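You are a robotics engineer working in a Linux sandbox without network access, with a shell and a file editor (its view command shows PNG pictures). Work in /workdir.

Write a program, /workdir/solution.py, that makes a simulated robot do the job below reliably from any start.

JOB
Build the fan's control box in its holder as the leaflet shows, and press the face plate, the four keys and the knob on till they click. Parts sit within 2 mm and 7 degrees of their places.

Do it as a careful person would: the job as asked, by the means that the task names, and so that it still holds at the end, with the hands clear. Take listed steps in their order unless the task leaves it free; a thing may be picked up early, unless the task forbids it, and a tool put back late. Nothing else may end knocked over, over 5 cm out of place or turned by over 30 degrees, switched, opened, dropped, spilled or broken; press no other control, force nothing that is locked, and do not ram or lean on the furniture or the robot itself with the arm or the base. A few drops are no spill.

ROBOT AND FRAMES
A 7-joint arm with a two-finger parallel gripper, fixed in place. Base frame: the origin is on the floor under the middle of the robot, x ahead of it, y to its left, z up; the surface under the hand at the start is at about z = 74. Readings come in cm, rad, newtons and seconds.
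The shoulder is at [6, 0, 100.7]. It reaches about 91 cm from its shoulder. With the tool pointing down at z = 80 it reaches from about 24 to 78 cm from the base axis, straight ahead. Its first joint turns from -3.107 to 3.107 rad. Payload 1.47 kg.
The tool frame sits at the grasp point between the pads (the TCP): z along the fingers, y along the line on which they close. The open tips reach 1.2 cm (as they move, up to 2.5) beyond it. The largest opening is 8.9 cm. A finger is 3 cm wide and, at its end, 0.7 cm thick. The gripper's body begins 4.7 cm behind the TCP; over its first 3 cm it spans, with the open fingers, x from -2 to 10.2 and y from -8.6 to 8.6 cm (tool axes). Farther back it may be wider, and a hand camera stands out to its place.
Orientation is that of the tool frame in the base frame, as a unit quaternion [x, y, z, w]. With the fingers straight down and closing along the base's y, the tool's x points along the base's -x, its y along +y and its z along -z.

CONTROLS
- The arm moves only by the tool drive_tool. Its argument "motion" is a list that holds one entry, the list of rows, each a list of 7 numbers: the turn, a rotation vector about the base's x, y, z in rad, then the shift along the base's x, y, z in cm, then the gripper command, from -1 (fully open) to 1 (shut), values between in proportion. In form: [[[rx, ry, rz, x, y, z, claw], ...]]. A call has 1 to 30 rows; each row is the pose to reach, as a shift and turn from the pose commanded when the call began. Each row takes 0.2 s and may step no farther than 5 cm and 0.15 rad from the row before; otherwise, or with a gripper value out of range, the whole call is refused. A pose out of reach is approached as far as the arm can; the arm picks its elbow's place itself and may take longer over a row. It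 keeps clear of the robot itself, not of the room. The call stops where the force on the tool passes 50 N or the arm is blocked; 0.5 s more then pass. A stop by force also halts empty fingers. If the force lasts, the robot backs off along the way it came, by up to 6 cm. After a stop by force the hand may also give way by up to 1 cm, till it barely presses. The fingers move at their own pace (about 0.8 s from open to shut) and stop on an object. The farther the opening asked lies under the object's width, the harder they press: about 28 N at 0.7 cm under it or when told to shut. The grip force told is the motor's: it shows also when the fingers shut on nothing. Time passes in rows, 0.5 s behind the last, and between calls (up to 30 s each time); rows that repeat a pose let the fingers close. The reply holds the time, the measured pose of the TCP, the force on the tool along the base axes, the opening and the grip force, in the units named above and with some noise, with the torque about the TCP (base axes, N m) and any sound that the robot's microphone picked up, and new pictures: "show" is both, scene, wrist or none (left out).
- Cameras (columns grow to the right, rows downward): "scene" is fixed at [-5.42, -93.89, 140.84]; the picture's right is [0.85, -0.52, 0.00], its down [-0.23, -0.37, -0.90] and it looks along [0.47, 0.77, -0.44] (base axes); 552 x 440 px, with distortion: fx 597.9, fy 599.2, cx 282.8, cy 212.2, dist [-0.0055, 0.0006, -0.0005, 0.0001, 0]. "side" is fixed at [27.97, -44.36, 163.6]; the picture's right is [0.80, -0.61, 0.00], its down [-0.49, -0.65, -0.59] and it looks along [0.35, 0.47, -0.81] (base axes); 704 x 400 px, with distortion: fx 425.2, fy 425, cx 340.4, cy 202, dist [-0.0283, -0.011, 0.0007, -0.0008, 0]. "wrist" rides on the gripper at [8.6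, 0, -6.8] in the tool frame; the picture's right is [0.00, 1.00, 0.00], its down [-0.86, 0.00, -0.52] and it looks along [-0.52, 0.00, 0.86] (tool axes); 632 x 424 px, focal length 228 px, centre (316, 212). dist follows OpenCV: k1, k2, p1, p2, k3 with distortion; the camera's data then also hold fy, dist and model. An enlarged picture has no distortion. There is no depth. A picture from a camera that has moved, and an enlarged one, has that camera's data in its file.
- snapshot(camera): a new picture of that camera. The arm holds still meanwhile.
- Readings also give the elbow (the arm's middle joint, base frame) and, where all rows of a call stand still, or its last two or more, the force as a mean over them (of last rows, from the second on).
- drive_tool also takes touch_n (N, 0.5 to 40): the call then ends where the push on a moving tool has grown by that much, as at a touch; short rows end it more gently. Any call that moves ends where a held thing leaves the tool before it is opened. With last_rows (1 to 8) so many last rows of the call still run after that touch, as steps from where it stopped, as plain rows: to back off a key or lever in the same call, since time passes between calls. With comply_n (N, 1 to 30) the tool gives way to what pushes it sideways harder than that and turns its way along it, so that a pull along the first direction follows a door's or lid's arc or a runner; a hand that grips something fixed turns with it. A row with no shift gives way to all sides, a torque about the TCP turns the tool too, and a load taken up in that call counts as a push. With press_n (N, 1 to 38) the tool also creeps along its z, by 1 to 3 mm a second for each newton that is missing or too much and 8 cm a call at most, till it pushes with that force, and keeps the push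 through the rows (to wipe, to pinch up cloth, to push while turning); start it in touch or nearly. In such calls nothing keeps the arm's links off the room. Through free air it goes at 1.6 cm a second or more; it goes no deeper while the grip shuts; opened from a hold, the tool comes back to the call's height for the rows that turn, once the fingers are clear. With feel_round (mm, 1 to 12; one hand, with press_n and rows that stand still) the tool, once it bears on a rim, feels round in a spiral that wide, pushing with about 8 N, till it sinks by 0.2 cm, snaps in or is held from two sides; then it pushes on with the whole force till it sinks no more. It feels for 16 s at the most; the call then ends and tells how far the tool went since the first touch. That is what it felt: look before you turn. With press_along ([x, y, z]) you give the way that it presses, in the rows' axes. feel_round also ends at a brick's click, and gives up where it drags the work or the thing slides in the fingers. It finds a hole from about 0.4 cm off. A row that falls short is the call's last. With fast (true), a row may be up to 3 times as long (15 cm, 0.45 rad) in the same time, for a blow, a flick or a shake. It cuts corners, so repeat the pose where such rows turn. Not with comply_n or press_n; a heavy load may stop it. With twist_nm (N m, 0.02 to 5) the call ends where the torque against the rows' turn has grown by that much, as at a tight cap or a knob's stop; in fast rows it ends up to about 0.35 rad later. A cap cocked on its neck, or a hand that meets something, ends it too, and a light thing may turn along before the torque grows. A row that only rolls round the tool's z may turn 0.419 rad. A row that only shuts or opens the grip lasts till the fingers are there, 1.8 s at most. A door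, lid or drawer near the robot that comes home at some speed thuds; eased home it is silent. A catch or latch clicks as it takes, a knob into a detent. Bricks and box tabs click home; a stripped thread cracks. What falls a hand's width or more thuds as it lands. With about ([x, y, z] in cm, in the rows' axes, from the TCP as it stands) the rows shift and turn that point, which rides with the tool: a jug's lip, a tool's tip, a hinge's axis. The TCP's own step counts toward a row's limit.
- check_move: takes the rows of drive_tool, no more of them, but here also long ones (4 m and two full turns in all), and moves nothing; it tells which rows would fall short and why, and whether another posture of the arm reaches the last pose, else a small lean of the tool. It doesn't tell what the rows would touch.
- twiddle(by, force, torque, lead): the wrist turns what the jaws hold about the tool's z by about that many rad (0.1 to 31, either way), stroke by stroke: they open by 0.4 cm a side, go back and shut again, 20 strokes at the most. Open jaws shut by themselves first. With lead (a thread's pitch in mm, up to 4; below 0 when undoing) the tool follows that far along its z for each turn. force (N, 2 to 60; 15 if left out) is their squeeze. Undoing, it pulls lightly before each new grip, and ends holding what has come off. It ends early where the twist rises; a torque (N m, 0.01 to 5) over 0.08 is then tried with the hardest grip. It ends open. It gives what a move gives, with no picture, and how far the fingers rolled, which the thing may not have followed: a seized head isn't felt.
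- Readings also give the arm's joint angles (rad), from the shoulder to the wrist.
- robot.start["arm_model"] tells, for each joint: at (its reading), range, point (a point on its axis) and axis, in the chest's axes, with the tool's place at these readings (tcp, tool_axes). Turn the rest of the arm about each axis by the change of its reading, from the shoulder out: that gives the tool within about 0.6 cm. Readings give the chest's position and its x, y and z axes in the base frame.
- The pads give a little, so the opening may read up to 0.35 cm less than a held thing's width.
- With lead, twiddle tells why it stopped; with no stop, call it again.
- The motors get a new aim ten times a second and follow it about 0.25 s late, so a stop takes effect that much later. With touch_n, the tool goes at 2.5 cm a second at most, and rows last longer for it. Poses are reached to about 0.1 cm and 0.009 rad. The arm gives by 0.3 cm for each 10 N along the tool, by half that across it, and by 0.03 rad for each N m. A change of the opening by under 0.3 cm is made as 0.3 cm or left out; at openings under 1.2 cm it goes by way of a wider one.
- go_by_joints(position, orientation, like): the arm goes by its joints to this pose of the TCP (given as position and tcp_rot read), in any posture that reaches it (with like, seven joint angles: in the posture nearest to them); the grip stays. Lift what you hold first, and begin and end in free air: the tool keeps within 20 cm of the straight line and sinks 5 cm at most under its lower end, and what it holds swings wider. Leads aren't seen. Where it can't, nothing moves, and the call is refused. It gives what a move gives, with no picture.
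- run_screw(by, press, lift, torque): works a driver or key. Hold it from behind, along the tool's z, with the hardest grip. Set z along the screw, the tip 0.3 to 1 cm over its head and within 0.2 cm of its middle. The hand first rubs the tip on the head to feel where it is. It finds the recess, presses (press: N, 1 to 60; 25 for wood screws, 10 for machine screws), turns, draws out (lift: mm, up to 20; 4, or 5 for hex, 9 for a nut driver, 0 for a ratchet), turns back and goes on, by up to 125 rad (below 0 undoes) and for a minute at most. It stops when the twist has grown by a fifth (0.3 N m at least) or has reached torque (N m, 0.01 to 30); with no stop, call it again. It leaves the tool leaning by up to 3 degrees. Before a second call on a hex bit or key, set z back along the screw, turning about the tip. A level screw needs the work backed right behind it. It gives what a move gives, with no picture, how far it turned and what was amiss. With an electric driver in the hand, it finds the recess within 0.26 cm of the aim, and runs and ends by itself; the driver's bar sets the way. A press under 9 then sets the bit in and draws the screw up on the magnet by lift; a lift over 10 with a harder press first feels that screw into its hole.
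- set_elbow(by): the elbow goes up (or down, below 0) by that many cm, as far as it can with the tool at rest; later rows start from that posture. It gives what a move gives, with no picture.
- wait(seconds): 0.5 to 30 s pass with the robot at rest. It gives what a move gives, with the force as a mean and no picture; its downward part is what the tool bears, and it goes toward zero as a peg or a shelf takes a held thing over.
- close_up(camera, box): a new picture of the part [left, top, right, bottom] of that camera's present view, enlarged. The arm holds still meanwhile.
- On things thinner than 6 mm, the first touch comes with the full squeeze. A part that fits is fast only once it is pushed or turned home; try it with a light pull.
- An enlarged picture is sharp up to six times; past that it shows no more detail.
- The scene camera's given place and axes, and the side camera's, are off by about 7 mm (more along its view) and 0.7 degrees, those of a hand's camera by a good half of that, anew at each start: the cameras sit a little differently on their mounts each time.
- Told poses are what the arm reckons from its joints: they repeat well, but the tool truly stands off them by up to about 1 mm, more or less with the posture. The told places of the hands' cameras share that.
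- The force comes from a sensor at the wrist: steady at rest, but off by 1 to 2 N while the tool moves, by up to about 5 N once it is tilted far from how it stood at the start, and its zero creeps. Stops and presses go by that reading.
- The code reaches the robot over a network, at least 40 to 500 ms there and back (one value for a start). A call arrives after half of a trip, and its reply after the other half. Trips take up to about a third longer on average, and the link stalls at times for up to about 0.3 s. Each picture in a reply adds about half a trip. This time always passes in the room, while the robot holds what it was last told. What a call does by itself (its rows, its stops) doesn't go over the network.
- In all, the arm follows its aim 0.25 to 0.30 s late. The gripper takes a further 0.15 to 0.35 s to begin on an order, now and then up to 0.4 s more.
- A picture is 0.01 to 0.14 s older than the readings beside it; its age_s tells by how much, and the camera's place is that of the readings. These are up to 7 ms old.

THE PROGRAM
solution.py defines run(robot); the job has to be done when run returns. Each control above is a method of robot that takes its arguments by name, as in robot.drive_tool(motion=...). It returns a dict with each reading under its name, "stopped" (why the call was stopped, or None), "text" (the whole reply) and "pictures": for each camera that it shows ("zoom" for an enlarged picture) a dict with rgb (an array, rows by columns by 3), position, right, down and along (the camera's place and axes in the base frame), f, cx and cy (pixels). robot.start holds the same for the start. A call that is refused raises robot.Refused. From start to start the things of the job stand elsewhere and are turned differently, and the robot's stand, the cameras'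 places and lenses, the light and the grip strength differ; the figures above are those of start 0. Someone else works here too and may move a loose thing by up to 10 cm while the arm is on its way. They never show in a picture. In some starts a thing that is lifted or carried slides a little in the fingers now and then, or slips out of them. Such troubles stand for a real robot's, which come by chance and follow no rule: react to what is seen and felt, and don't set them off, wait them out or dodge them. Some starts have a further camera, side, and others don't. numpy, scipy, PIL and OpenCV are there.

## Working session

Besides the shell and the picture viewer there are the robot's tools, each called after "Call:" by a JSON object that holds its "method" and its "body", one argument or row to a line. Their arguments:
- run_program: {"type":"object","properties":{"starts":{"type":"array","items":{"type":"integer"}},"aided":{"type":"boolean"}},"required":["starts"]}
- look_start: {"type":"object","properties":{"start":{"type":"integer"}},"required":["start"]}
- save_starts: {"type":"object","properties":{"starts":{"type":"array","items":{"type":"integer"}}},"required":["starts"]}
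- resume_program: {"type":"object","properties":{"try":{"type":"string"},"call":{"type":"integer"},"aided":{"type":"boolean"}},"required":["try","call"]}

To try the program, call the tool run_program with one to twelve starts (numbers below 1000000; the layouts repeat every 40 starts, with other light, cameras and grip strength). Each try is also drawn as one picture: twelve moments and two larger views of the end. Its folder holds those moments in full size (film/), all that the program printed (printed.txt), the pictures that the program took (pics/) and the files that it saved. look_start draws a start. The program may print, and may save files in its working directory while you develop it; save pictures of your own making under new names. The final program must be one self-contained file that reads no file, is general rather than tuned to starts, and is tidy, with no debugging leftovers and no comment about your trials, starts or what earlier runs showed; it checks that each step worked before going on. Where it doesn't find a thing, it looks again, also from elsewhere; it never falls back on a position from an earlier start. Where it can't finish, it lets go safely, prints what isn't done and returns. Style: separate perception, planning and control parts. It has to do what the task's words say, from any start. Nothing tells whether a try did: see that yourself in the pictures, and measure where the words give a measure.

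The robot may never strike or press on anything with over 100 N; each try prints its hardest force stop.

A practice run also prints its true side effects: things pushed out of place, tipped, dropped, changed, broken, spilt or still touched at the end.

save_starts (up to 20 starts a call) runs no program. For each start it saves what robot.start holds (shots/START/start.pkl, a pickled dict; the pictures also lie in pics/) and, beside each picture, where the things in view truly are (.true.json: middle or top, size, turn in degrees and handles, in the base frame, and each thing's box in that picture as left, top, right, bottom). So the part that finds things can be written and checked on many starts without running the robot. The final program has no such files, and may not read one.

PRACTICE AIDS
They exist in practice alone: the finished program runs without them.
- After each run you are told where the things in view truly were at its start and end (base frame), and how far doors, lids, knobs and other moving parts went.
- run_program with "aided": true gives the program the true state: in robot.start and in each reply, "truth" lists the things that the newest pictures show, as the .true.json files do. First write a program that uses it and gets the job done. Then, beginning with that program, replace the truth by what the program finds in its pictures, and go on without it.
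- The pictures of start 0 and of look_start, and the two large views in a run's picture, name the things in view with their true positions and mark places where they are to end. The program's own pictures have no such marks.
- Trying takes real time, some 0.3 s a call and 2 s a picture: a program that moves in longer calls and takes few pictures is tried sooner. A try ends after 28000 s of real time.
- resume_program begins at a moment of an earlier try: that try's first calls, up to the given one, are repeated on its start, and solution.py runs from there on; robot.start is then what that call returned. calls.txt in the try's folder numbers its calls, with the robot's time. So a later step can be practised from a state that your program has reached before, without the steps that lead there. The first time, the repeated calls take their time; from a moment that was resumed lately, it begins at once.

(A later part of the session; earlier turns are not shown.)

View /workdir/v/leaf0.png

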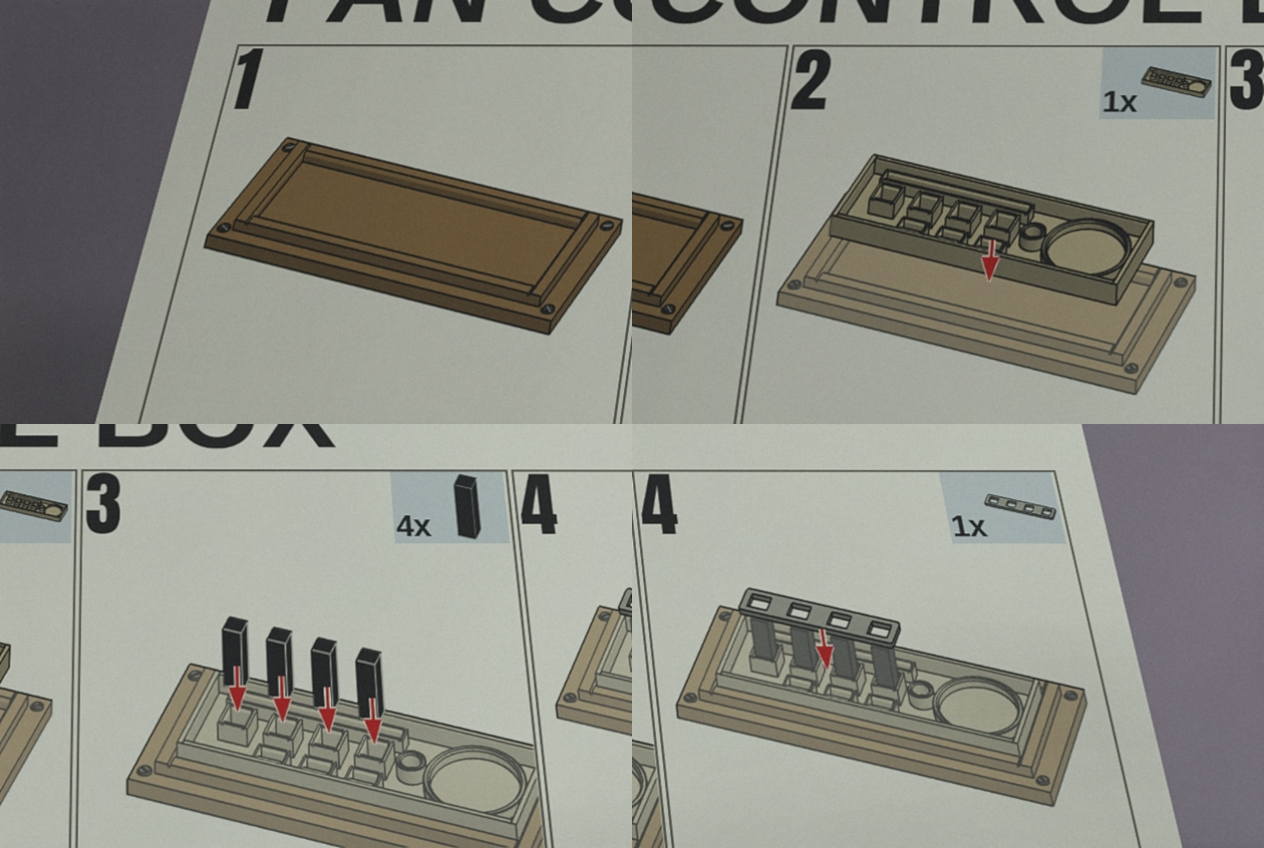

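View /workdir/v/leaf1.png

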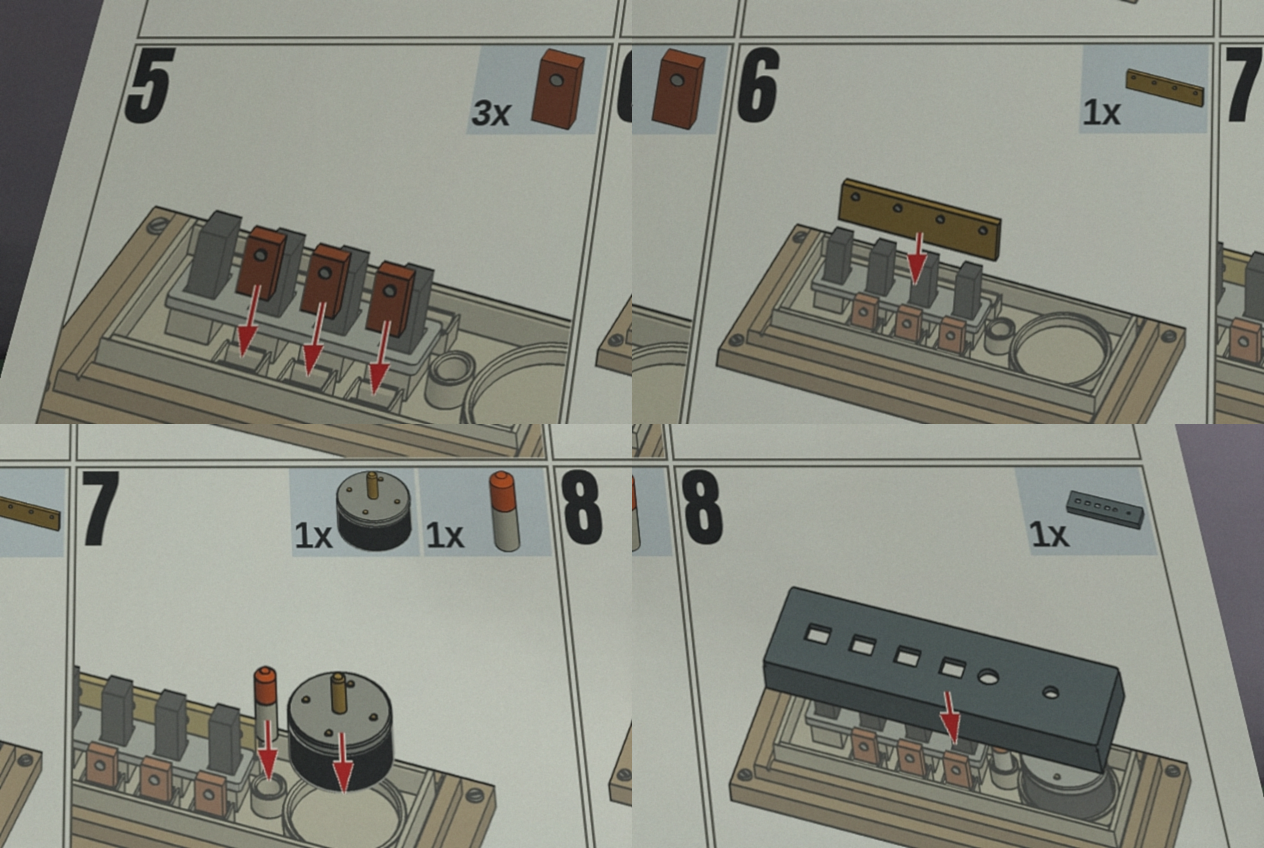

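View /workdir/v/leaf2.png

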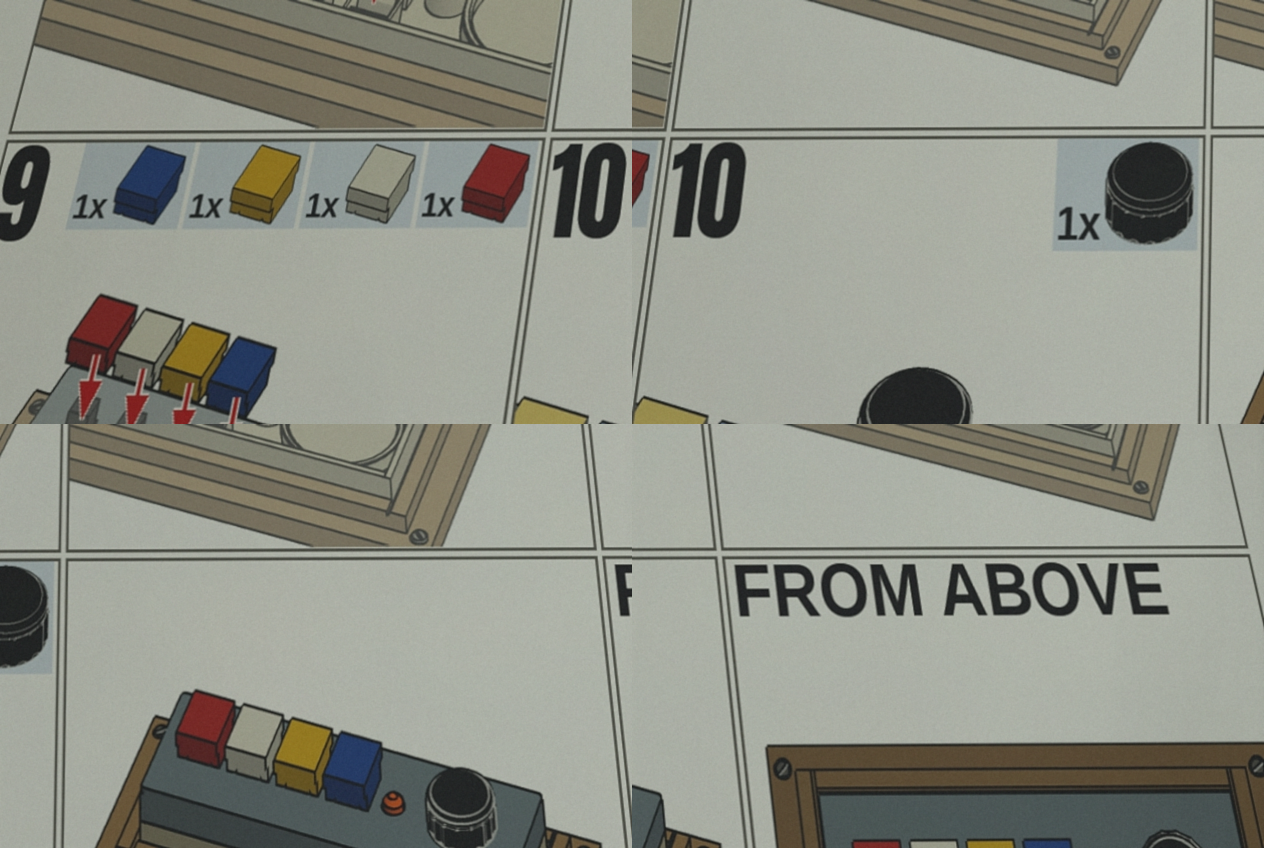

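```bash
cd /workdir; python3 - <<'E'
from PIL import Image, ImageDraw
for k in range(0,20,6):
    M=Image.new('RGB',(632*2,424*3))
    for i in range(6):
        s=k+i
        if s>=20: break
        im=Image.open(f'shots/{s}/pics/000_wrist.png').convert('RGB'); ImageDraw.Draw(im).text((5,5),str(s),fill=(255,0,0))
        M.paste(im,((i%2)*632,(i//2)*424))
    M.save(f'v/w{k}.png')
M=Image.new('RGB',(552*3,440*3))
for i in range(9):
    im=Image.open(f'shots/{i+1}/pics/000_scene.png').convert('RGB'); ImageDraw.Draw(im).text((5,5),str(i+1),fill=(255,0,0))
    M.paste(im,((i%3)*552,(i//3)*440))
M.save('v/s0.png')
import pickle
for s in range(20):
    st=pickle.load(open(f'shots/{s}/start.pkl','rb'))
    print(s,st['position'],st['tcp_rot'],st['chest position'],st['joint angles'],{c:(p['rgb'].shape,p['f']) for c,p in st['pictures'].items()})
E
```

```text
0 [39.37, 12.79, 101.54] [0.0, 1.0, 0.0, 0.0] [-0.01, -0.0, 100.72] [1.267, -0.578, -0.726, 2.283, -0.382, 1.33, -2.419] {'scene': ((440, 552, 3), 597.9), 'wrist': ((424, 632, 3), 227.6), 'side': ((400, 704, 3), 425.2)}
1 [28.09, 29.69, 102.97] [0.0, 1.0, 0.0, 0.0] [0.01, 0.03, 100.68] [0.925, -0.368, 0.005, 2.227, 0.002, 1.283, -2.213] {'scene': ((440, 552, 3), 574.4), 'wrist': ((424, 632, 3), 227.6), 'side': ((400, 704, 3), 485.0)}
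2 [44.04, 6.04, 100.21] [0.001, 1.0, 0.0, 0.001] [0.01, -0.01, 100.7] [1.504, -0.77, -1.037, 2.206, -0.649, 1.428, -2.41] {'scene': ((440, 552, 3), 555.2), 'wrist': ((424, 632, 3), 227.6), 'side': ((400, 704, 3), 517.8)}
3 [46.22, 2.41, 103.16] [0.0, 1.0, 0.001, 0.001] [-0.0, -0.0, 100.7] [0.911, -0.361, -0.733, 2.115, -0.246, 1.306, -2.864] {'scene': ((440, 552, 3), 568.4), 'wrist': ((424, 632, 3), 227.6), 'side': ((400, 704, 3), 531.7)}
4 [49.17, -20.86, 98.95] [0.0, 1.0, 0.0, 0.0] [-0.01, -0.02, 100.69] [-0.407, 0.017, -0.044, 1.955, 0.0, 1.169, 2.691] {'scene': ((440, 552, 3), 509.0), 'wrist': ((424, 632, 3), 227.6), 'side': ((400, 704, 3), 468.1)}
5 [41.51, 20.49, 106.41] [0.0, 1.0, 0.0, 0.0] [0.0, -0.01, 100.69] [1.07, -0.269, -0.475, 2.007, -0.124, 1.375, -2.508] {'scene': ((440, 552, 3), 493.7), 'wrist': ((424, 632, 3), 227.6), 'side': ((400, 704, 3), 531.7)}
6 [40.68, 34.58, 104.57] [0.001, 1.0, 0.001, 0.001] [0.01, 0.01, 100.7] [0.757, 0.033, 0.028, 1.777, 0.0, 1.33, -2.356] {'scene': ((440, 552, 3), 472.9), 'wrist': ((424, 632, 3), 227.6), 'side': ((400, 704, 3), 531.7)}
7 [45.79, 6.74, 98.55] [0.001, 1.0, 0.0, 0.0] [0.01, 0.02, 100.71] [1.59, -0.744, -1.134, 2.183, -0.675, 1.381, -2.405] {'scene': ((440, 552, 3), 486.5), 'wrist': ((424, 632, 3), 227.6), 'side': ((400, 704, 3), 438.8)}
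8 [41.27, 33.93, 104.52] [0.0, 1.0, 0.0, 0.0] [0.01, -0.01, 100.69] [0.738, 0.033, 0.03, 1.777, -0.002, 1.33, -2.374] {'scene': ((440, 552, 3), 532.1), 'wrist': ((424, 632, 3), 227.6), 'side': ((400, 704, 3), 531.7)}
9 [44.67, 17.43, 105.56] [0.0, 1.0, 0.001, 0.001] [-0.01, 0.01, 100.71] [1.705, -0.459, -1.047, 1.97, -0.398, 1.424, -2.375] {'scene': ((440, 552, 3), 597.9), 'wrist': ((424, 632, 3), 227.6), 'side': ((400, 704, 3), 531.7)}
10 [44.04, -14.26, 102.69] [0.001, 1.0, 0.0, 0.0] [0.01, -0.0, 100.7] [-1.829, -0.773, 1.087, 2.073, 0.668, 1.51, 2.204] {'scene': ((440, 552, 3), 578.2), 'wrist': ((424, 632, 3), 227.6), 'side': ((400, 704, 3), 499.2)}
11 [38.91, 4.1, 108.28] [0.0, 1.0, 0.0, 0.0] [0.0, 0.0, 100.7] [1.328, -0.831, -0.763, 2.136, -0.538, 1.66, -2.44] {'scene': ((440, 552, 3), 559.9), 'wrist': ((424, 632, 3), 227.6), 'side': ((400, 704, 3), 531.7)}
12 [26.97, 44.93, 100.14] [0.0, 1.0, 0.001, -0.001] [0.01, -0.0, 100.7] [1.131, 0.066, 0.003, 1.862, 0.002, 1.211, -2.009] {'scene': ((440, 552, 3), 597.9), 'wrist': ((424, 632, 3), 227.6), 'side': ((400, 704, 3), 426.3)}
13 [35.62, 2.24, 108.86] [0.002, 1.0, -0.001, -0.001] [-0.02, 0.01, 100.69] [1.126, -0.859, -0.634, 2.204, -0.468, 1.679, -2.512] {'scene': ((440, 552, 3), 597.9), 'wrist': ((424, 632, 3), 227.6), 'side': ((400, 704, 3), 531.7)}
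14 [46.87, 25.61, 101.93] [0.001, 1.0, 0.0, 0.0] [0.01, 0.0, 100.68] [0.497, 0.014, 0.063, 1.874, 0.0, 1.253, -2.581] {'scene': ((440, 552, 3), 487.8), 'wrist': ((424, 632, 3), 227.6), 'side': ((400, 704, 3), 415.0)}
15 [43.45, -15.97, 101.23] [0.0, 1.0, 0.0, 0.0] [-0.0, 0.0, 100.72] [-0.642, -0.241, 0.216, 2.157, 0.054, 1.222, 2.691] {'scene': ((440, 552, 3), 597.9), 'wrist': ((424, 632, 3), 227.6), 'side': ((400, 704, 3), 482.9)}
16 [24.22, 39.85, 106.34] [0.0, 1.0, 0.0, 0.0] [-0.01, -0.01, 100.68] [1.127, -0.14, 0.014, 1.916, 0.002, 1.365, -2.0] {'scene': ((440, 552, 3), 527.3), 'wrist': ((424, 632, 3), 227.6), 'side': ((400, 704, 3), 531.7)}
17 [44.68, -12.13, 99.47] [-0.001, 1.0, 0.0, 0.0] [0.0, -0.0, 100.7] [-1.82, -0.866, 1.136, 2.143, 0.764, 1.489, 2.19] {'scene': ((440, 552, 3), 597.9), 'wrist': ((424, 632, 3), 227.6), 'side': ((400, 704, 3), 474.4)}
18 [44.93, -11.13, 104.23] [0.0, 1.0, 0.0, -0.001] [-0.01, -0.01, 100.69] [-1.745, -0.763, 1.063, 2.039, 0.648, 1.545, 2.292] {'scene': ((440, 552, 3), 587.2), 'wrist': ((424, 632, 3), 227.6), 'side': ((400, 704, 3), 531.7)}
19 [46.16, 3.43, 100.84] [0.001, 1.0, 0.0, 0.0] [-0.01, -0.0, 100.71] [1.552, -0.801, -1.103, 2.128, -0.7, 1.478, -2.454] {'scene': ((440, 552, 3), 513.9), 'wrist': ((424, 632, 3), 227.6), 'side': ((400, 704, 3), 467.5)}
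```

View /workdir/v/w0.png

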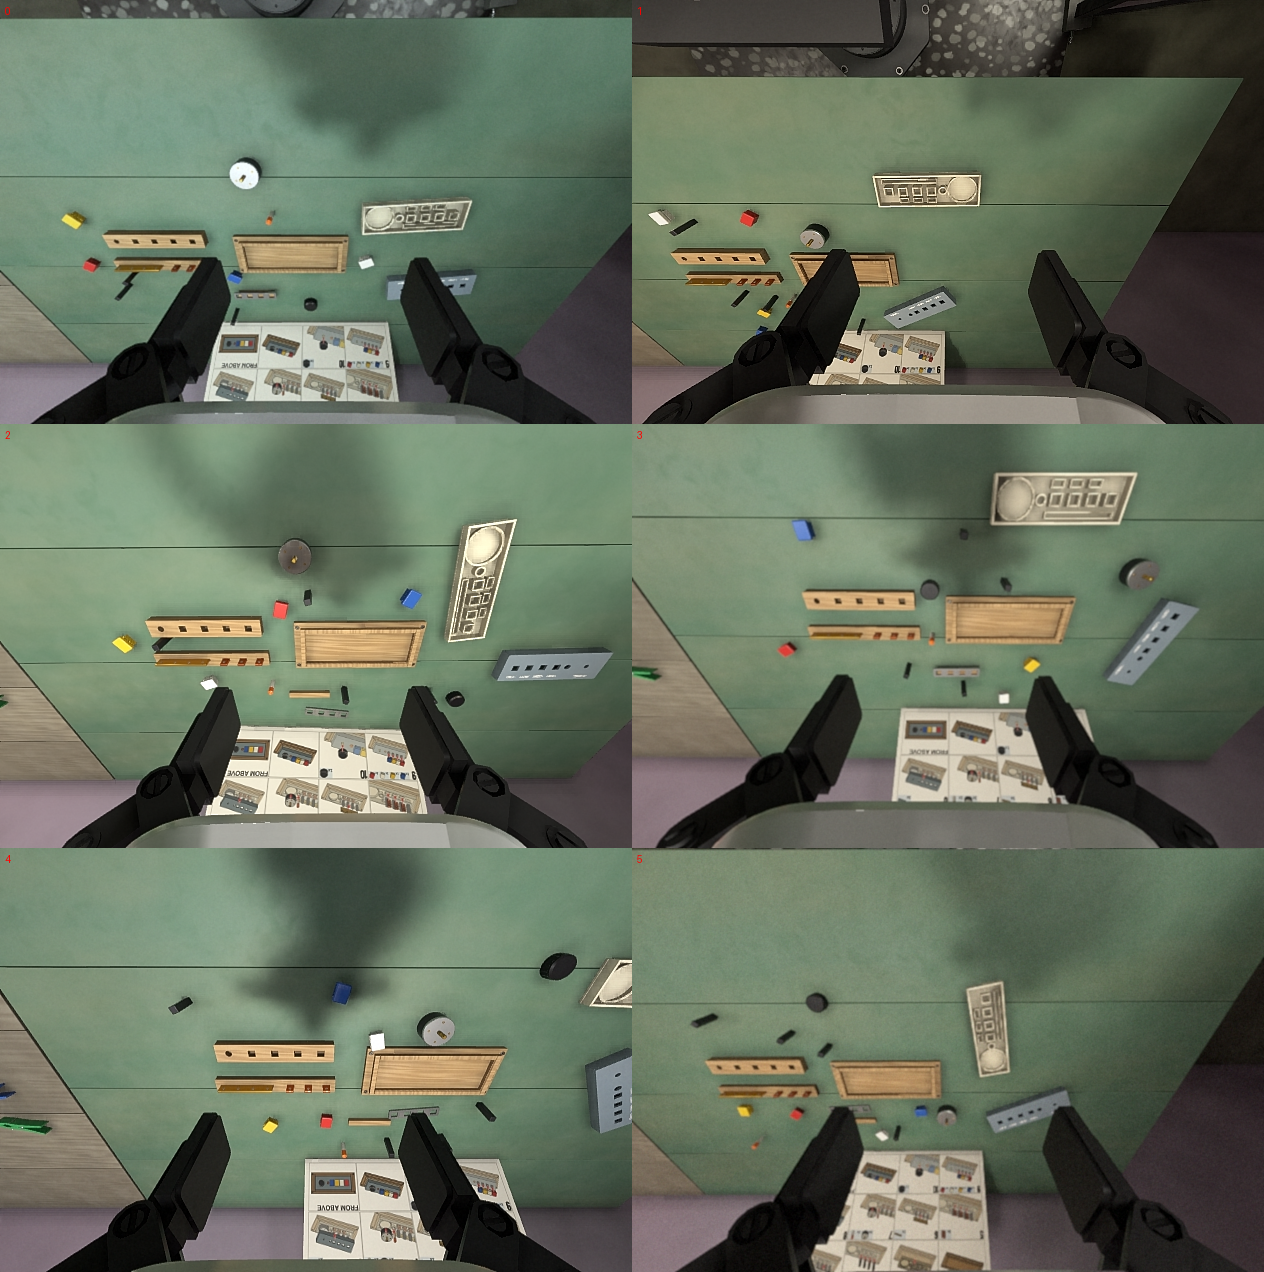

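View /workdir/v/s0.png

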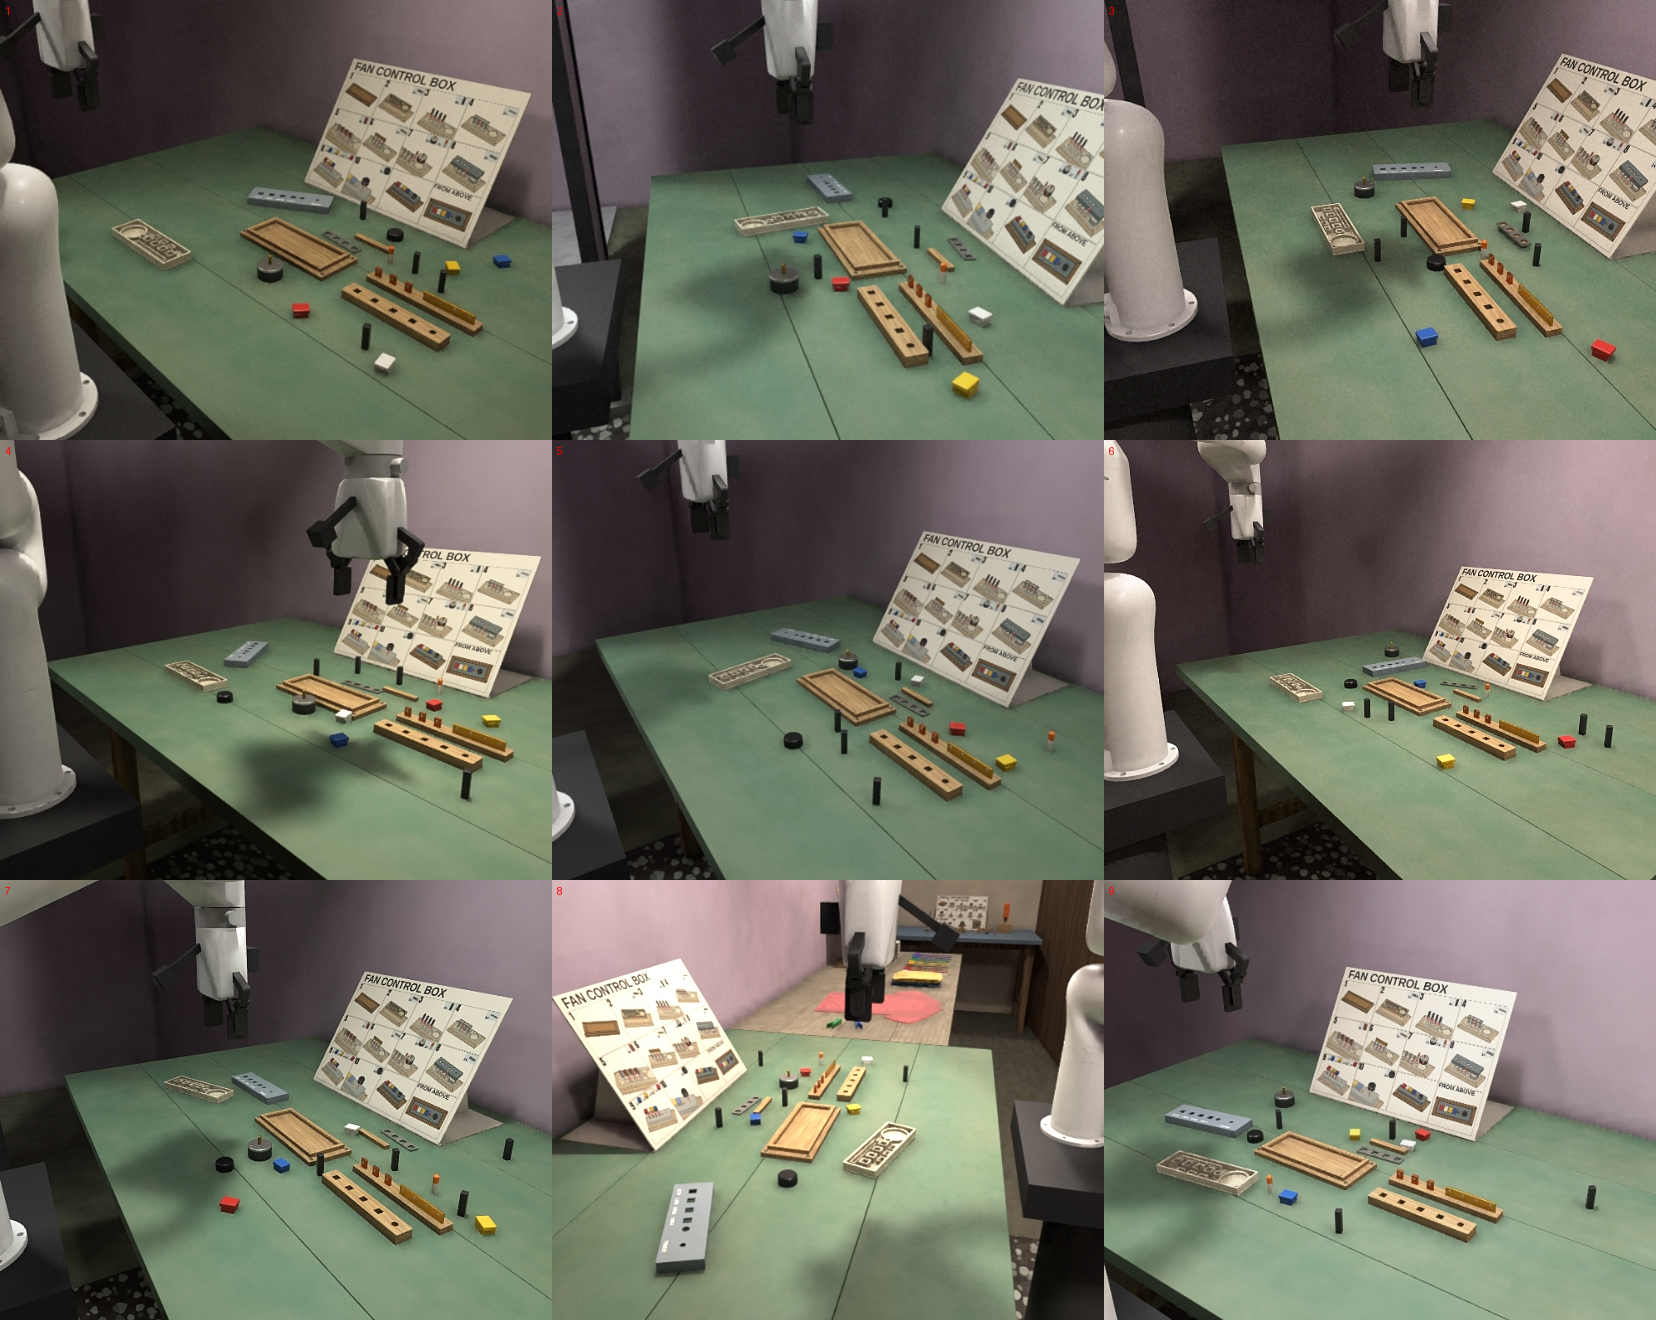

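```bash
cd /workdir; python3 - <<'E'
import json,glob,collections, numpy as np
R=collections.defaultdict(list)
for s in range(20):
    names={}
    for c in ['scene','wrist','side']:
        try: d=json.load(open(f'/workdir/shots/{s}/pics/000_{c}.true.json'))
        except: continue
        for t in d['things']: names[(t['name'],tuple(t['centre']))]=t
    for t in names.values(): R[t['name']].append((s,*t['centre'],t['yaw'],t['tilt']))
for k,v in R.items():
    a=np.array(v); print(k,len(a),'x',a[:,1].min(),a[:,1].max(),'y',a[:,2].min(),a[:,2].max(),'z',set(a[:,3]),'tilt',a[:,5].max(),'rmax',np.hypot(a[:,1],a[:,2]).max().round(1))
for k in ['cream switch case','grey face plate','steel latch bar','brass contact rail']:
    print(k); print('; '.join(f'{r[0]}:({r[1]},{r[2]},{r[3]},{r[4]:.0f})' for r in R[k]))
E
```

```text
cream switch case 20 x 33.2 59.4 y 0.2 48.5 z {np.float64(74.8)} tilt 0.0 rmax 68.7
black key stem 80 x 35.9 89.1 y -43.4 27.6 z {np.float64(76.0)} tilt 0.0 rmax 90.7
orange pilot lamp 20 x 43.2 79.2 y -29.0 21.8 z {np.float64(75.7)} tilt 0.0 rmax 82.5
steel latch bar 20 x 63.9 76.8 y -10.5 20.9 z {np.float64(74.2), np.float64(75.1), np.float64(74.8)} tilt 8.0 rmax 76.9
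copper speed contact 60 x 58.5 68.5 y -25.0 6.0 z {np.float64(75.5)} tilt 0.0 rmax 70.1
brass contact rail 20 x 58.5 68.5 y -32.3 -7.3 z {np.float64(75.5)} tilt 0.0 rmax 72.0
clockwork timer 20 x 38.8 80.7 y -10.1 42.3 z {np.float64(76.1)} tilt 0.0 rmax 86.0
grey face plate 20 x 52.5 74.8 y 17.2 58.6 z {np.float64(74.8)} tilt 0.0 rmax 85.5
red push key 20 x 39.4 75.5 y -40.8 17.9 z {np.float64(74.7)} tilt 0.0 rmax 79.0
white push key 20 x 42.4 78.4 y -29.3 22.6 z {np.float64(74.7), np.float64(74.8)} tilt 5.0 rmax 79.1
yellow push key 20 x 40.0 83.6 y -33.8 19.1 z {np.float64(74.7)} tilt 0.0 rmax 85.9
cream switch case
0:(51.8,29.6,74.8,-86); 1:(36.6,26.4,74.8,91); 2:(45.7,29.5,74.8,-172); 3:(37.6,17.3,74.8,-90); 4:(46.9,25.2,74.8,-92); 5:(50.3,27.9,74.8,11); 6:(43.1,18.0,74.8,-91); 7:(52.0,40.4,74.8,-65); 8:(40.6,16.9,74.8,-106); 9:(41.5,20.0,74.8,-81); 10:(44.1,0.2,74.8,108); 11:(57.4,19.5,74.8,65); 12:(34.6,48.5,74.8,133); 13:(54.4,37.2,74.8,-90); 14:(46.2,5.1,74.8,-121); 15:(34.5,28.1,74.8,64); 16:(42.9,43.4,74.8,-63); 17:(33.2,25.2,74.8,-140); 18:(43.1,19.0,74.8,-38); 19:(59.4,34.5,74.8,88)
grey face plate
0:(69.2,36.8,74.8,-83); 1:(68.6,22.9,74.8,-58); 2:(60.1,47.9,74.8,92); 3:(60.8,39.6,74.8,-13); 4:(65.5,31.1,74.8,-145); 5:(69.4,38.1,74.8,115); 6:(72.8,17.2,74.8,-4); 7:(65.1,34.1,74.8,-86); 8:(63.0,44.8,74.8,112); 9:(55.1,35.6,74.8,-79); 10:(67.6,21.1,74.8,82); 11:(74.8,28.2,74.8,-100); 12:(62.3,58.6,74.8,77); 13:(70.9,35.9,74.8,107); 14:(70.9,30.1,74.8,-33); 15:(52.5,49.5,74.8,-121); 16:(61.2,48.9,74.8,82); 17:(56.1,29.0,74.8,157); 18:(69.1,36.1,74.8,-119); 19:(69.6,40.8,74.8,100)
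steel latch bar
0:(72.5,-0.7,75.1,-89); 1:(63.9,4.2,74.2,-95); 2:(73.2,8.0,74.2,-98); 3:(67.4,4.3,75.1,-89); 4:(70.4,-2.4,74.2,-84); 5:(69.3,-2.0,74.2,-87); 6:(76.7,-3.6,74.2,-60); 7:(76.8,-2.9,74.2,-93); 8:(71.0,4.4,74.2,-98); 9:(64.3,-0.9,74.2,-86); 10:(72.5,-10.5,75.1,-90); 11:(68.6,-4.5,74.2,-86); 12:(72.6,20.9,74.2,-86); 13:(71.0,11.9,74.2,-63); 14:(74.5,6.5,74.2,-104); 15:(66.9,20.6,74.8,-83); 16:(68.6,7.7,74.2,-90); 17:(73.8,1.7,74.2,-88); 18:(68.6,-8.3,74.2,-90); 19:(74.3,11.6,74.2,-97)
brass contact rail
0:(63.5,-22.3,75.5,-90); 1:(58.5,-22.3,75.5,-90); 2:(58.5,-17.3,75.5,-90); 3:(58.5,-17.3,75.5,-90); 4:(63.5,-32.3,75.5,-90); 5:(63.5,-22.3,75.5,-90); 6:(63.5,-32.3,75.5,-90); 7:(63.5,-22.3,75.5,-90); 8:(58.5,-17.3,75.5,-90); 9:(58.5,-22.3,75.5,-90); 10:(63.5,-32.3,75.5,-90); 11:(63.5,-32.3,75.5,-90); 12:(58.5,-7.3,75.5,-90); 13:(58.5,-17.3,75.5,-90); 14:(68.5,-22.3,75.5,-90); 15:(58.5,-7.3,75.5,-90); 16:(63.5,-12.3,75.5,-90); 17:(58.5,-22.3,75.5,-90); 18:(63.5,-27.3,75.5,-90); 19:(63.5,-22.3,75.5,-90)
```

Call:
{"method": "look_start", "body": {
  "start": 4
}}

```text
time: 0.0
position: [49.17, -20.86, 98.95]
tcp_rot: [0.0, 1.0, 0.0, 0.0]
force: [0.0, 0.0, 0.0]
torque: [0.0, 0.0, 0.0]
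finger_gap: 8.89
grip_force: 0.1
joint angles: [-0.407, 0.017, -0.044, 1.955, 0.0, 1.169, 2.691]
elbow: [11.19, -2.52, 129.91]
chest position: [-0.01, -0.02, 100.69]
chest axes: [[1.0, 0.0, 0.0], [0.0, 1.0, 0.0], [0.0, 0.0, 1.0]]
pictures: runs/005_start4/pics/000_scene.png, runs/005_start4/pics/000_wrist.png, runs/005_start4/pics/000_side.png
```

View /workdir/runs/005_start4/pics/000_wrist.png

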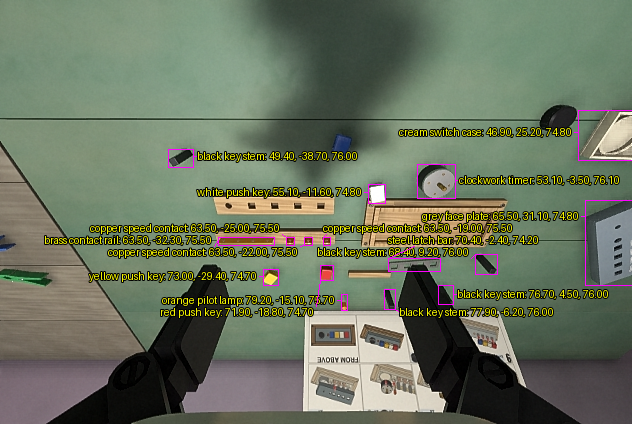

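```bash
cd /workdir; python3 - <<'E'
import json,glob,collections, numpy as np
for s in range(20):
    names={}
    for c in ['scene','wrist','side']:
        try: d=json.load(open(f'/workdir/shots/{s}/pics/000_{c}.true.json'))
        except: continue
        for t in d['things']: names[(t['name'],tuple(t['centre']))]=t
    for t in names.values():
        r=np.hypot(t['centre'][0]-6,t['centre'][1])
        if r>70 or t['tilt']>0: print(s,t['name'],t['centre'],t['yaw'],t['tilt'],round(r,1), round(np.hypot(*t['centre'][:2]),1))
E
```

```text
0 black key stem [78.7, -6.0, 76.0] -19.0 0 72.9 78.9
0 black key stem [70.2, -28.1, 76.0] 124.0 0 70.1 75.6
0 grey face plate [69.2, 36.8, 74.8] -83.0 0 73.1 78.4
2 grey face plate [60.1, 47.9, 74.8] 92.0 0 72.3 76.9
3 white push key [74.6, 14.8, 74.7] 98.0 0 70.2 76.1
4 black key stem [76.7, 4.5, 76.0] -165.0 0 70.8 76.8
4 black key stem [77.9, -6.2, 76.0] -180.0 0 72.2 78.1
4 orange pilot lamp [79.2, -15.1, 75.7] 94.0 0 74.7 80.6
4 white push key [55.1, -11.6, 74.8] 101.0 5 50.5 56.3
4 yellow push key [73.0, -29.4, 74.7] 54.0 0 73.2 78.7
5 orange pilot lamp [78.4, -25.6, 75.7] -102.0 0 76.8 82.5
5 grey face plate [69.4, 38.1, 74.8] 115.0 0 74.0 79.2
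5 white push key [77.0, 4.4, 74.7] -61.0 0 71.1 77.1
6 black key stem [74.2, -43.4, 76.0] -52.0 0 80.8 86.0
6 black key stem [75.3, -37.7, 76.0] -86.0 0 78.9 84.2
6 orange pilot lamp [76.0, -13.3, 75.7] 56.0 0 71.3 77.2
6 steel latch bar [76.7, -3.6, 74.2] -60.0 0 70.8 76.8
6 clockwork timer [80.7, 29.6, 76.1] 48.0 0 80.4 86.0
6 red push key [68.8, -38.8, 74.7] -114.0 0 73.8 79.0
7 black key stem [88.7, -17.9, 76.0] 84.0 0 84.6 90.5
7 steel latch bar [76.8, -2.9, 74.2] -93.0 0 70.9 76.9
7 white push key [70.9, 4.2, 74.8] 24.0 2 65.0 71.0
8 black key stem [77.2, -19.7, 76.0] -55.0 0 73.9 79.7
8 grey face plate [63.0, 44.8, 74.8] 112.0 0 72.5 77.3
9 black key stem [69.6, -38.1, 76.0] -145.0 0 74.1 79.3
9 clockwork timer [71.3, 29.6, 76.1] -6.0 0 71.7 77.2
9 white push key [69.3, -3.7, 74.8] -166.0 2 63.4 69.4
10 clockwork timer [78.1, -3.4, 76.1] 143.0 0 72.2 78.2
10 white push key [73.5, -29.3, 74.7] -172.0 0 73.6 79.1
11 black key stem [79.3, -2.1, 76.0] -8.0 0 73.3 79.3
11 grey face plate [74.8, 28.2, 74.8] -100.0 0 74.4 79.9
11 red push key [74.1, -20.7, 74.7] 7.0 0 71.2 76.9
12 clockwork timer [70.7, 30.3, 76.1] -3.0 0 71.4 76.9
12 grey face plate [62.3, 58.6, 74.8] 77.0 0 81.3 85.5
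13 black key stem [75.6, -15.8, 76.0] -91.0 0 71.4 77.2
13 grey face plate [70.9, 35.9, 74.8] 107.0 0 74.2 79.5
14 black key stem [89.1, -17.1, 76.0] 63.0 0 84.8 90.7
14 black key stem [80.9, -0.3, 76.0] -17.0 0 74.9 80.9
14 grey face plate [70.9, 30.1, 74.8] -33.0 0 71.5 77.0
14 yellow push key [83.6, -19.7, 74.7] -106.0 0 80.1 85.9
15 steel latch bar [66.9, 20.6, 74.8] -83.0 8 64.3 70.0
15 clockwork timer [72.6, 42.3, 76.1] -165.0 0 78.9 84.0
15 white push key [78.4, -5.0, 74.7] 58.0 0 72.6 78.6
16 black key stem [74.8, 27.6, 76.0] 158.0 0 74.1 79.7
16 grey face plate [61.2, 48.9, 74.8] 82.0 0 73.7 78.3
18 black key stem [78.9, -28.3, 76.0] -46.0 0 78.2 83.8
18 black key stem [76.7, -16.7, 76.0] 172.0 0 72.6 78.5
18 clockwork timer [79.3, -10.1, 76.1] -93.0 0 74.0 79.9
18 grey face plate [69.1, 36.1, 74.8] -119.0 0 72.7 78.0
19 grey face plate [69.6, 40.8, 74.8] 100.0 0 75.6 80.7
```

```bash
cd /workdir
cat > dev/base.py <<'E'
import numpy as np, pickle, time
import cv2
from scipy.spatial.transform import Rotation as Rot
DOWN = Rot.from_quat([0,1,0,0])
def down(psi, lean=(0,0,0)):
    return Rot.from_rotvec(lean) * Rot.from_euler('z', psi, degrees=True) * DOWN
class Arm:
    def __init__(s, robot):
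        s.r = robot; s.last = st = robot.start
        s.p = np.array(st['position'], float); R = Rot.from_quat(st['tcp_rot']); s.claw=-1.0
        x = R.apply([-1,0,0]); psi = np.degrees(np.arctan2(x[1],x[0]))
        want = np.degrees(np.arctan2(s.p[1], s.p[0]-6)+np.pi-st['joint angles'][6])
        s.psi = psi+360*round((want-psi)/360); s.lean=np.zeros(3)
    def go(s, p=None, psi=None, lean=None, claw=None, step=4.0, hold=0, **kw):
        p = s.p if p is None else np.array(p, float); psi = s.psi if psi is None else psi
        lean = s.lean if lean is None else np.array(lean,float)
        claw = s.claw if claw is None else claw
        while True:
            d = p - s.p; dpsi = psi-s.psi; dl=lean-s.lean
            n = max(1, int(np.ceil(max(np.linalg.norm(d)/step, (abs(np.radians(dpsi))+np.linalg.norm(dl))/0.14))))
            m = min(n, 20)
            R0=down(s.psi,s.lean)
            rows = [[*(down(s.psi+dpsi*k/n, s.lean+dl*k/n)*R0.inv()).as_rotvec(), *(d*k/n), claw] for k in range(1, m+1)]
            rows += [rows[-1]]*hold
            r = s.r.drive_tool(motion=[[[float(x) for x in row] for row in rows]], **kw)
            s.last = r; s.claw = claw
            if r['stopped']:
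                print('STOP', r['stopped'])
                s.p = np.array(r['position']); return r
            s.p = s.p + d*m/n; s.psi+=dpsi*m/n; s.lean=s.lean+dl*m/n
            if m == n: return r
    def zoom(s, pt, rad):
        R=Rot.from_quat(s.last['tcp_rot']); c=np.array(s.last['position'])+R.apply([8.62,0,-6.76])
        ax=R.apply([[0,1,0],[-.8563,0,-.5164],[-.5164,0,.8563]])
        q=ax@(np.array(pt)-c); u=316+227.6*q[0]/q[2]; v=212+227.6*q[1]/q[2]
        h=max(227.6*rad/q[2],35.4); w=h*632/424
        u=min(max(u,w),632-w); v=min(max(v,h),424-h)
        return s.r.close_up(camera='wrist', box=[int(u-w),int(v-h),int(u+w),int(v+h)])
E
cat dev/base.py - > solution.py <<'E'
def run(robot):
    a = Arm(robot)
    def visit(name, pt, rad, psis, z=86, back=4.0, subs=()):
        for psi in psis:
            R=down(psi); p=np.array([pt[0],pt[1],z])-R.apply([back,0,0])
            r=a.go(p,psi,hold=1)
            print(name,psi,r['position'],r['joint angles'],r['elbow'], np.round(a.p,2))
            a.zoom(pt,rad)
            for q,rr in subs: a.zoom(q,rr)
    a.go([50,10,95],270)
    visit('holder',[60,7,75],8,[270,180,90,20],z=88)
    visit('case',[51.8,29.6,75],7,[90,180,270,350],z=84,subs=[([51.8+.3,29.6-4.4,75],3.5),([51.8-.3,29.6+4.4,75],3.5)])
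    visit('timer',[43.8,1.9,76],3.2,[270,180,90],z=85,back=0)
    visit('lamp',[51.6,4.9,75.7],2.5,[90,180],z=85,back=-2)
    visit('key',[52.8,-30.1,74.7],2.0,[90,180,270],z=80,back=-1)
    visit('rack',[63.5,-17,75],8,[270,180,90,0],z=85,back=2,subs=[([63.5,-12,75.5],3.5),([63.5,-22.3,75.5],4)])
    a.go([60,0,92],90)
    visit('latch',[72.5,-.7,75.1],4,[90,20],z=85,back=3)
    a.go([60,10,92],90)
    visit('knob',[75,11.5,75],2.5,[40,90],z=83,back=0)
    a.go([60,25,92],180)
    visit('plate',[69.2,36.8,75],7,[120,270,340],z=86,back=2,subs=[([69.2+.5,36.8-4.4,75],3.5),([69.2-.5,36.8+4.4,75],3.5)])
E
```

```text
(no output)
```

Call:
{"method": "run_program", "body": {
  "starts": [0],
  "aided": true
}}

```text
start 0: the program ran to its end; ended at 93 s after 80 calls; force stops 0; side effects: none; picture: runs/006_start0/film.png
truly, at the start (base frame, cm): cream switch case middle [51.8, 29.6, 74.8], turned -86.0 degrees; black key stem middle [78.7, -6.0, 76.0], turned -19.0 degrees; black key stem middle [68.9, -12.3, 76.0], turned -54.0 degrees; black key stem middle [65.6, -24.5, 76.0], turned 41.0 degrees; black key stem middle [70.2, -28.1, 76.0], turned 124.0 degrees; orange pilot lamp middle [51.6, 4.9, 75.7], turned 81.0 degrees; steel latch bar middle [72.5, -0.7, 75.1], turned -89.0 degrees; copper speed contact middle [63.5, -9.0, 75.5], turned -90.0 degrees; copper speed contact middle [63.5, -12.0, 75.5], turned -90.0 degrees; copper speed contact middle [63.5, -15.0, 75.5], turned -90.0 degrees; brass contact rail middle [63.5, -22.3, 75.5], turned -90.0 degrees; clockwork timer middle [43.8, 1.9, 76.1], turned 119.0 degrees; grey face plate middle [69.2, 36.8, 74.8], turned -83.0 degrees; red push key middle [63.6, -32.7, 74.7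], turned -129.0 degrees; white push key middle [62.6, 22.6, 74.7], turned -154.0 degrees; yellow push key middle [52.8, -30.1, 74.7], turned -52.0 degrees
truly, at the end (base frame, cm): cream switch case middle [51.8, 29.6, 74.8], turned -86.0 degrees; black key stem middle [78.7, -6.0, 76.0], turned -19.0 degrees; black key stem middle [68.9, -12.3, 76.0], turned -54.0 degrees; black key stem middle [65.6, -24.5, 76.0], turned 41.0 degrees; black key stem middle [70.2, -28.1, 76.0], turned 124.0 degrees; orange pilot lamp middle [51.6, 4.9, 75.7], turned 81.0 degrees; steel latch bar middle [72.5, -0.7, 75.1], turned -89.0 degrees; copper speed contact middle [63.5, -9.0, 75.5], turned -90.0 degrees; copper speed contact middle [63.5, -12.0, 75.5], turned -90.0 degrees; copper speed contact middle [63.5, -15.0, 75.5], turned -90.0 degrees; brass contact rail middle [63.5, -22.3, 75.5], turned -90.0 degrees; clockwork timer middle [43.8, 1.9, 76.1], turned 119.0 degrees; grey face plate middle [69.2, 36.8, 74.8], turned -83.0 degrees; red push key middle [63.6, -32.7, 74.7], turned -129.0 degrees; white push key middle [62.6, 22.6, 74.7], turned -154.0 degrees; yellow push key middle [52.8, -30.1, 74.7], turned -52.0 degrees
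1.976, 0.438, 0.876, -1.368] [14.9, 14.4, 125.2] [51.8 25.6 84. ]
case 350 [55.71, 28.97, 84.01] [0.949, 0.546, -0.496, 1.747, 0.311, 0.93, -2.641] [19.19, 14.1, 123.3] [55.74 28.91 84.  ]
timer 270 [43.74, 1.87, 85.0] [0.984, -0.197, -0.942, 2.539, -0.237, 0.73, -1.342] [8.03, -4.6, 130.0] [43.8  1.9 85. ]
timer 180 [43.78, 1.9, 85.02] [0.742, -0.148, -0.696, 2.538, -0.147, 0.723, 0.161] [7.99, -2.69, 130.3] [43.8  1.9 85. ]
timer 90 [43.79, 1.92, 85.04] [0.627, -0.136, -0.579, 2.538, -0.113, 0.723, 1.709] [7.98, -2.1, 130.31] [43.8  1.9 85. ]
lamp 90 [51.61, 2.97, 85.01] [0.628, 0.148, -0.569, 2.253, 0.115, 0.768, 1.55] [14.7, 2.78, 129.0] [51.6  2.9 85. ]
lamp 180 [53.64, 4.89, 85.0] [0.461, 0.201, -0.367, 2.171, 0.096, 0.785, 0.031] [16.39, 2.99, 128.39] [53.6  4.9 85. ]
key 90 [52.78, -31.1, 79.97] [-0.002, 0.637, -0.67, 1.822, 0.508, 0.866, 0.654] [26.7, -3.3, 121.8] [ 52.8 -31.1  80. ]
key 180 [53.84, -30.09, 79.99] [-0.225, 0.56, -0.377, 1.822, 0.269, 0.81, -0.738] [24.79, -6.3, 122.91] [ 53.8 -30.1  80. ]
key 270 [52.82, -29.11, 79.98] [-0.461, 0.487, -0.103, 1.899, 0.066, 0.757, -2.171] [22.2, -8.62, 124.22] [ 52.8 -29.1  80. ]
rack 270 [63.51, -18.96, 84.99] [-0.278, 0.571, -0.051, 1.597, 0.028, 0.972, -1.906] [25.39, -5.79, 122.51] [ 63.5 -19.   85. ]
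rack 180 [61.53, -17.02, 84.99] [-0.003, 0.515, -0.347, 1.724, 0.211, 0.937, -0.435] [24.7, -1.8, 123.82] [ 61.5 -17.   85. ]
rack 90 [63.47, -15.0, 85.0] [0.223, 0.614, -0.593, 1.648, 0.396, 0.998, 1.07] [26.6, 1.71, 122.11] [ 63.5 -15.   85. ]
rack 0 [65.49, -16.95, 85.01] [0.335, 0.808, -0.853, 1.494, 0.646, 1.133, 2.496] [29.59, 4.0, 118.49] [ 65.5 -17.   85. ]
latch 90 [72.5, 2.33, 84.92] [0.37, 0.874, -0.548, 1.197, 0.445, 1.185, 1.391] [30.59, 6.6, 116.0] [72.5  2.3 85. ]
latch 20 [75.32, 0.35, 84.95] [0.328, 1.049, -0.689, 0.937, 0.604, 1.325, 2.566] [32.99, 5.7, 111.79] [75.32  0.33 85.  ]
knob 40 [74.98, 11.51, 83.04] [0.45, 1.084, -0.625, 0.899, 0.564, 1.295, 2.398] [32.41, 9.4, 110.69] [75.  11.5 83. ]
knob 90 [74.99, 11.56, 82.97] [0.391, 1.056, -0.485, 0.899, 0.438, 1.271, 1.569] [32.58, 8.28, 111.09] [75.  11.5 83. ]
plate 120 [67.27, 37.02, 86.52] [0.609, 1.251, -0.349, 0.379, 0.33, 1.532, 1.414] [31.11, 15.3, 105.22] [68.2  38.53 86.  ]
plate 270 [68.24, 33.3, 86.67] [0.452, 1.031, 0.098, 0.761, -0.089, 1.349, -1.161] [30.8, 12.61, 111.19] [69.2 34.8 86. ]
plate 340 [69.12, 33.92, 86.66] [0.463, 1.218, 0.143, 0.424, -0.134, 1.503, -1.777] [31.89, 13.7, 106.01] [71.08 36.12 86.  ]
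```

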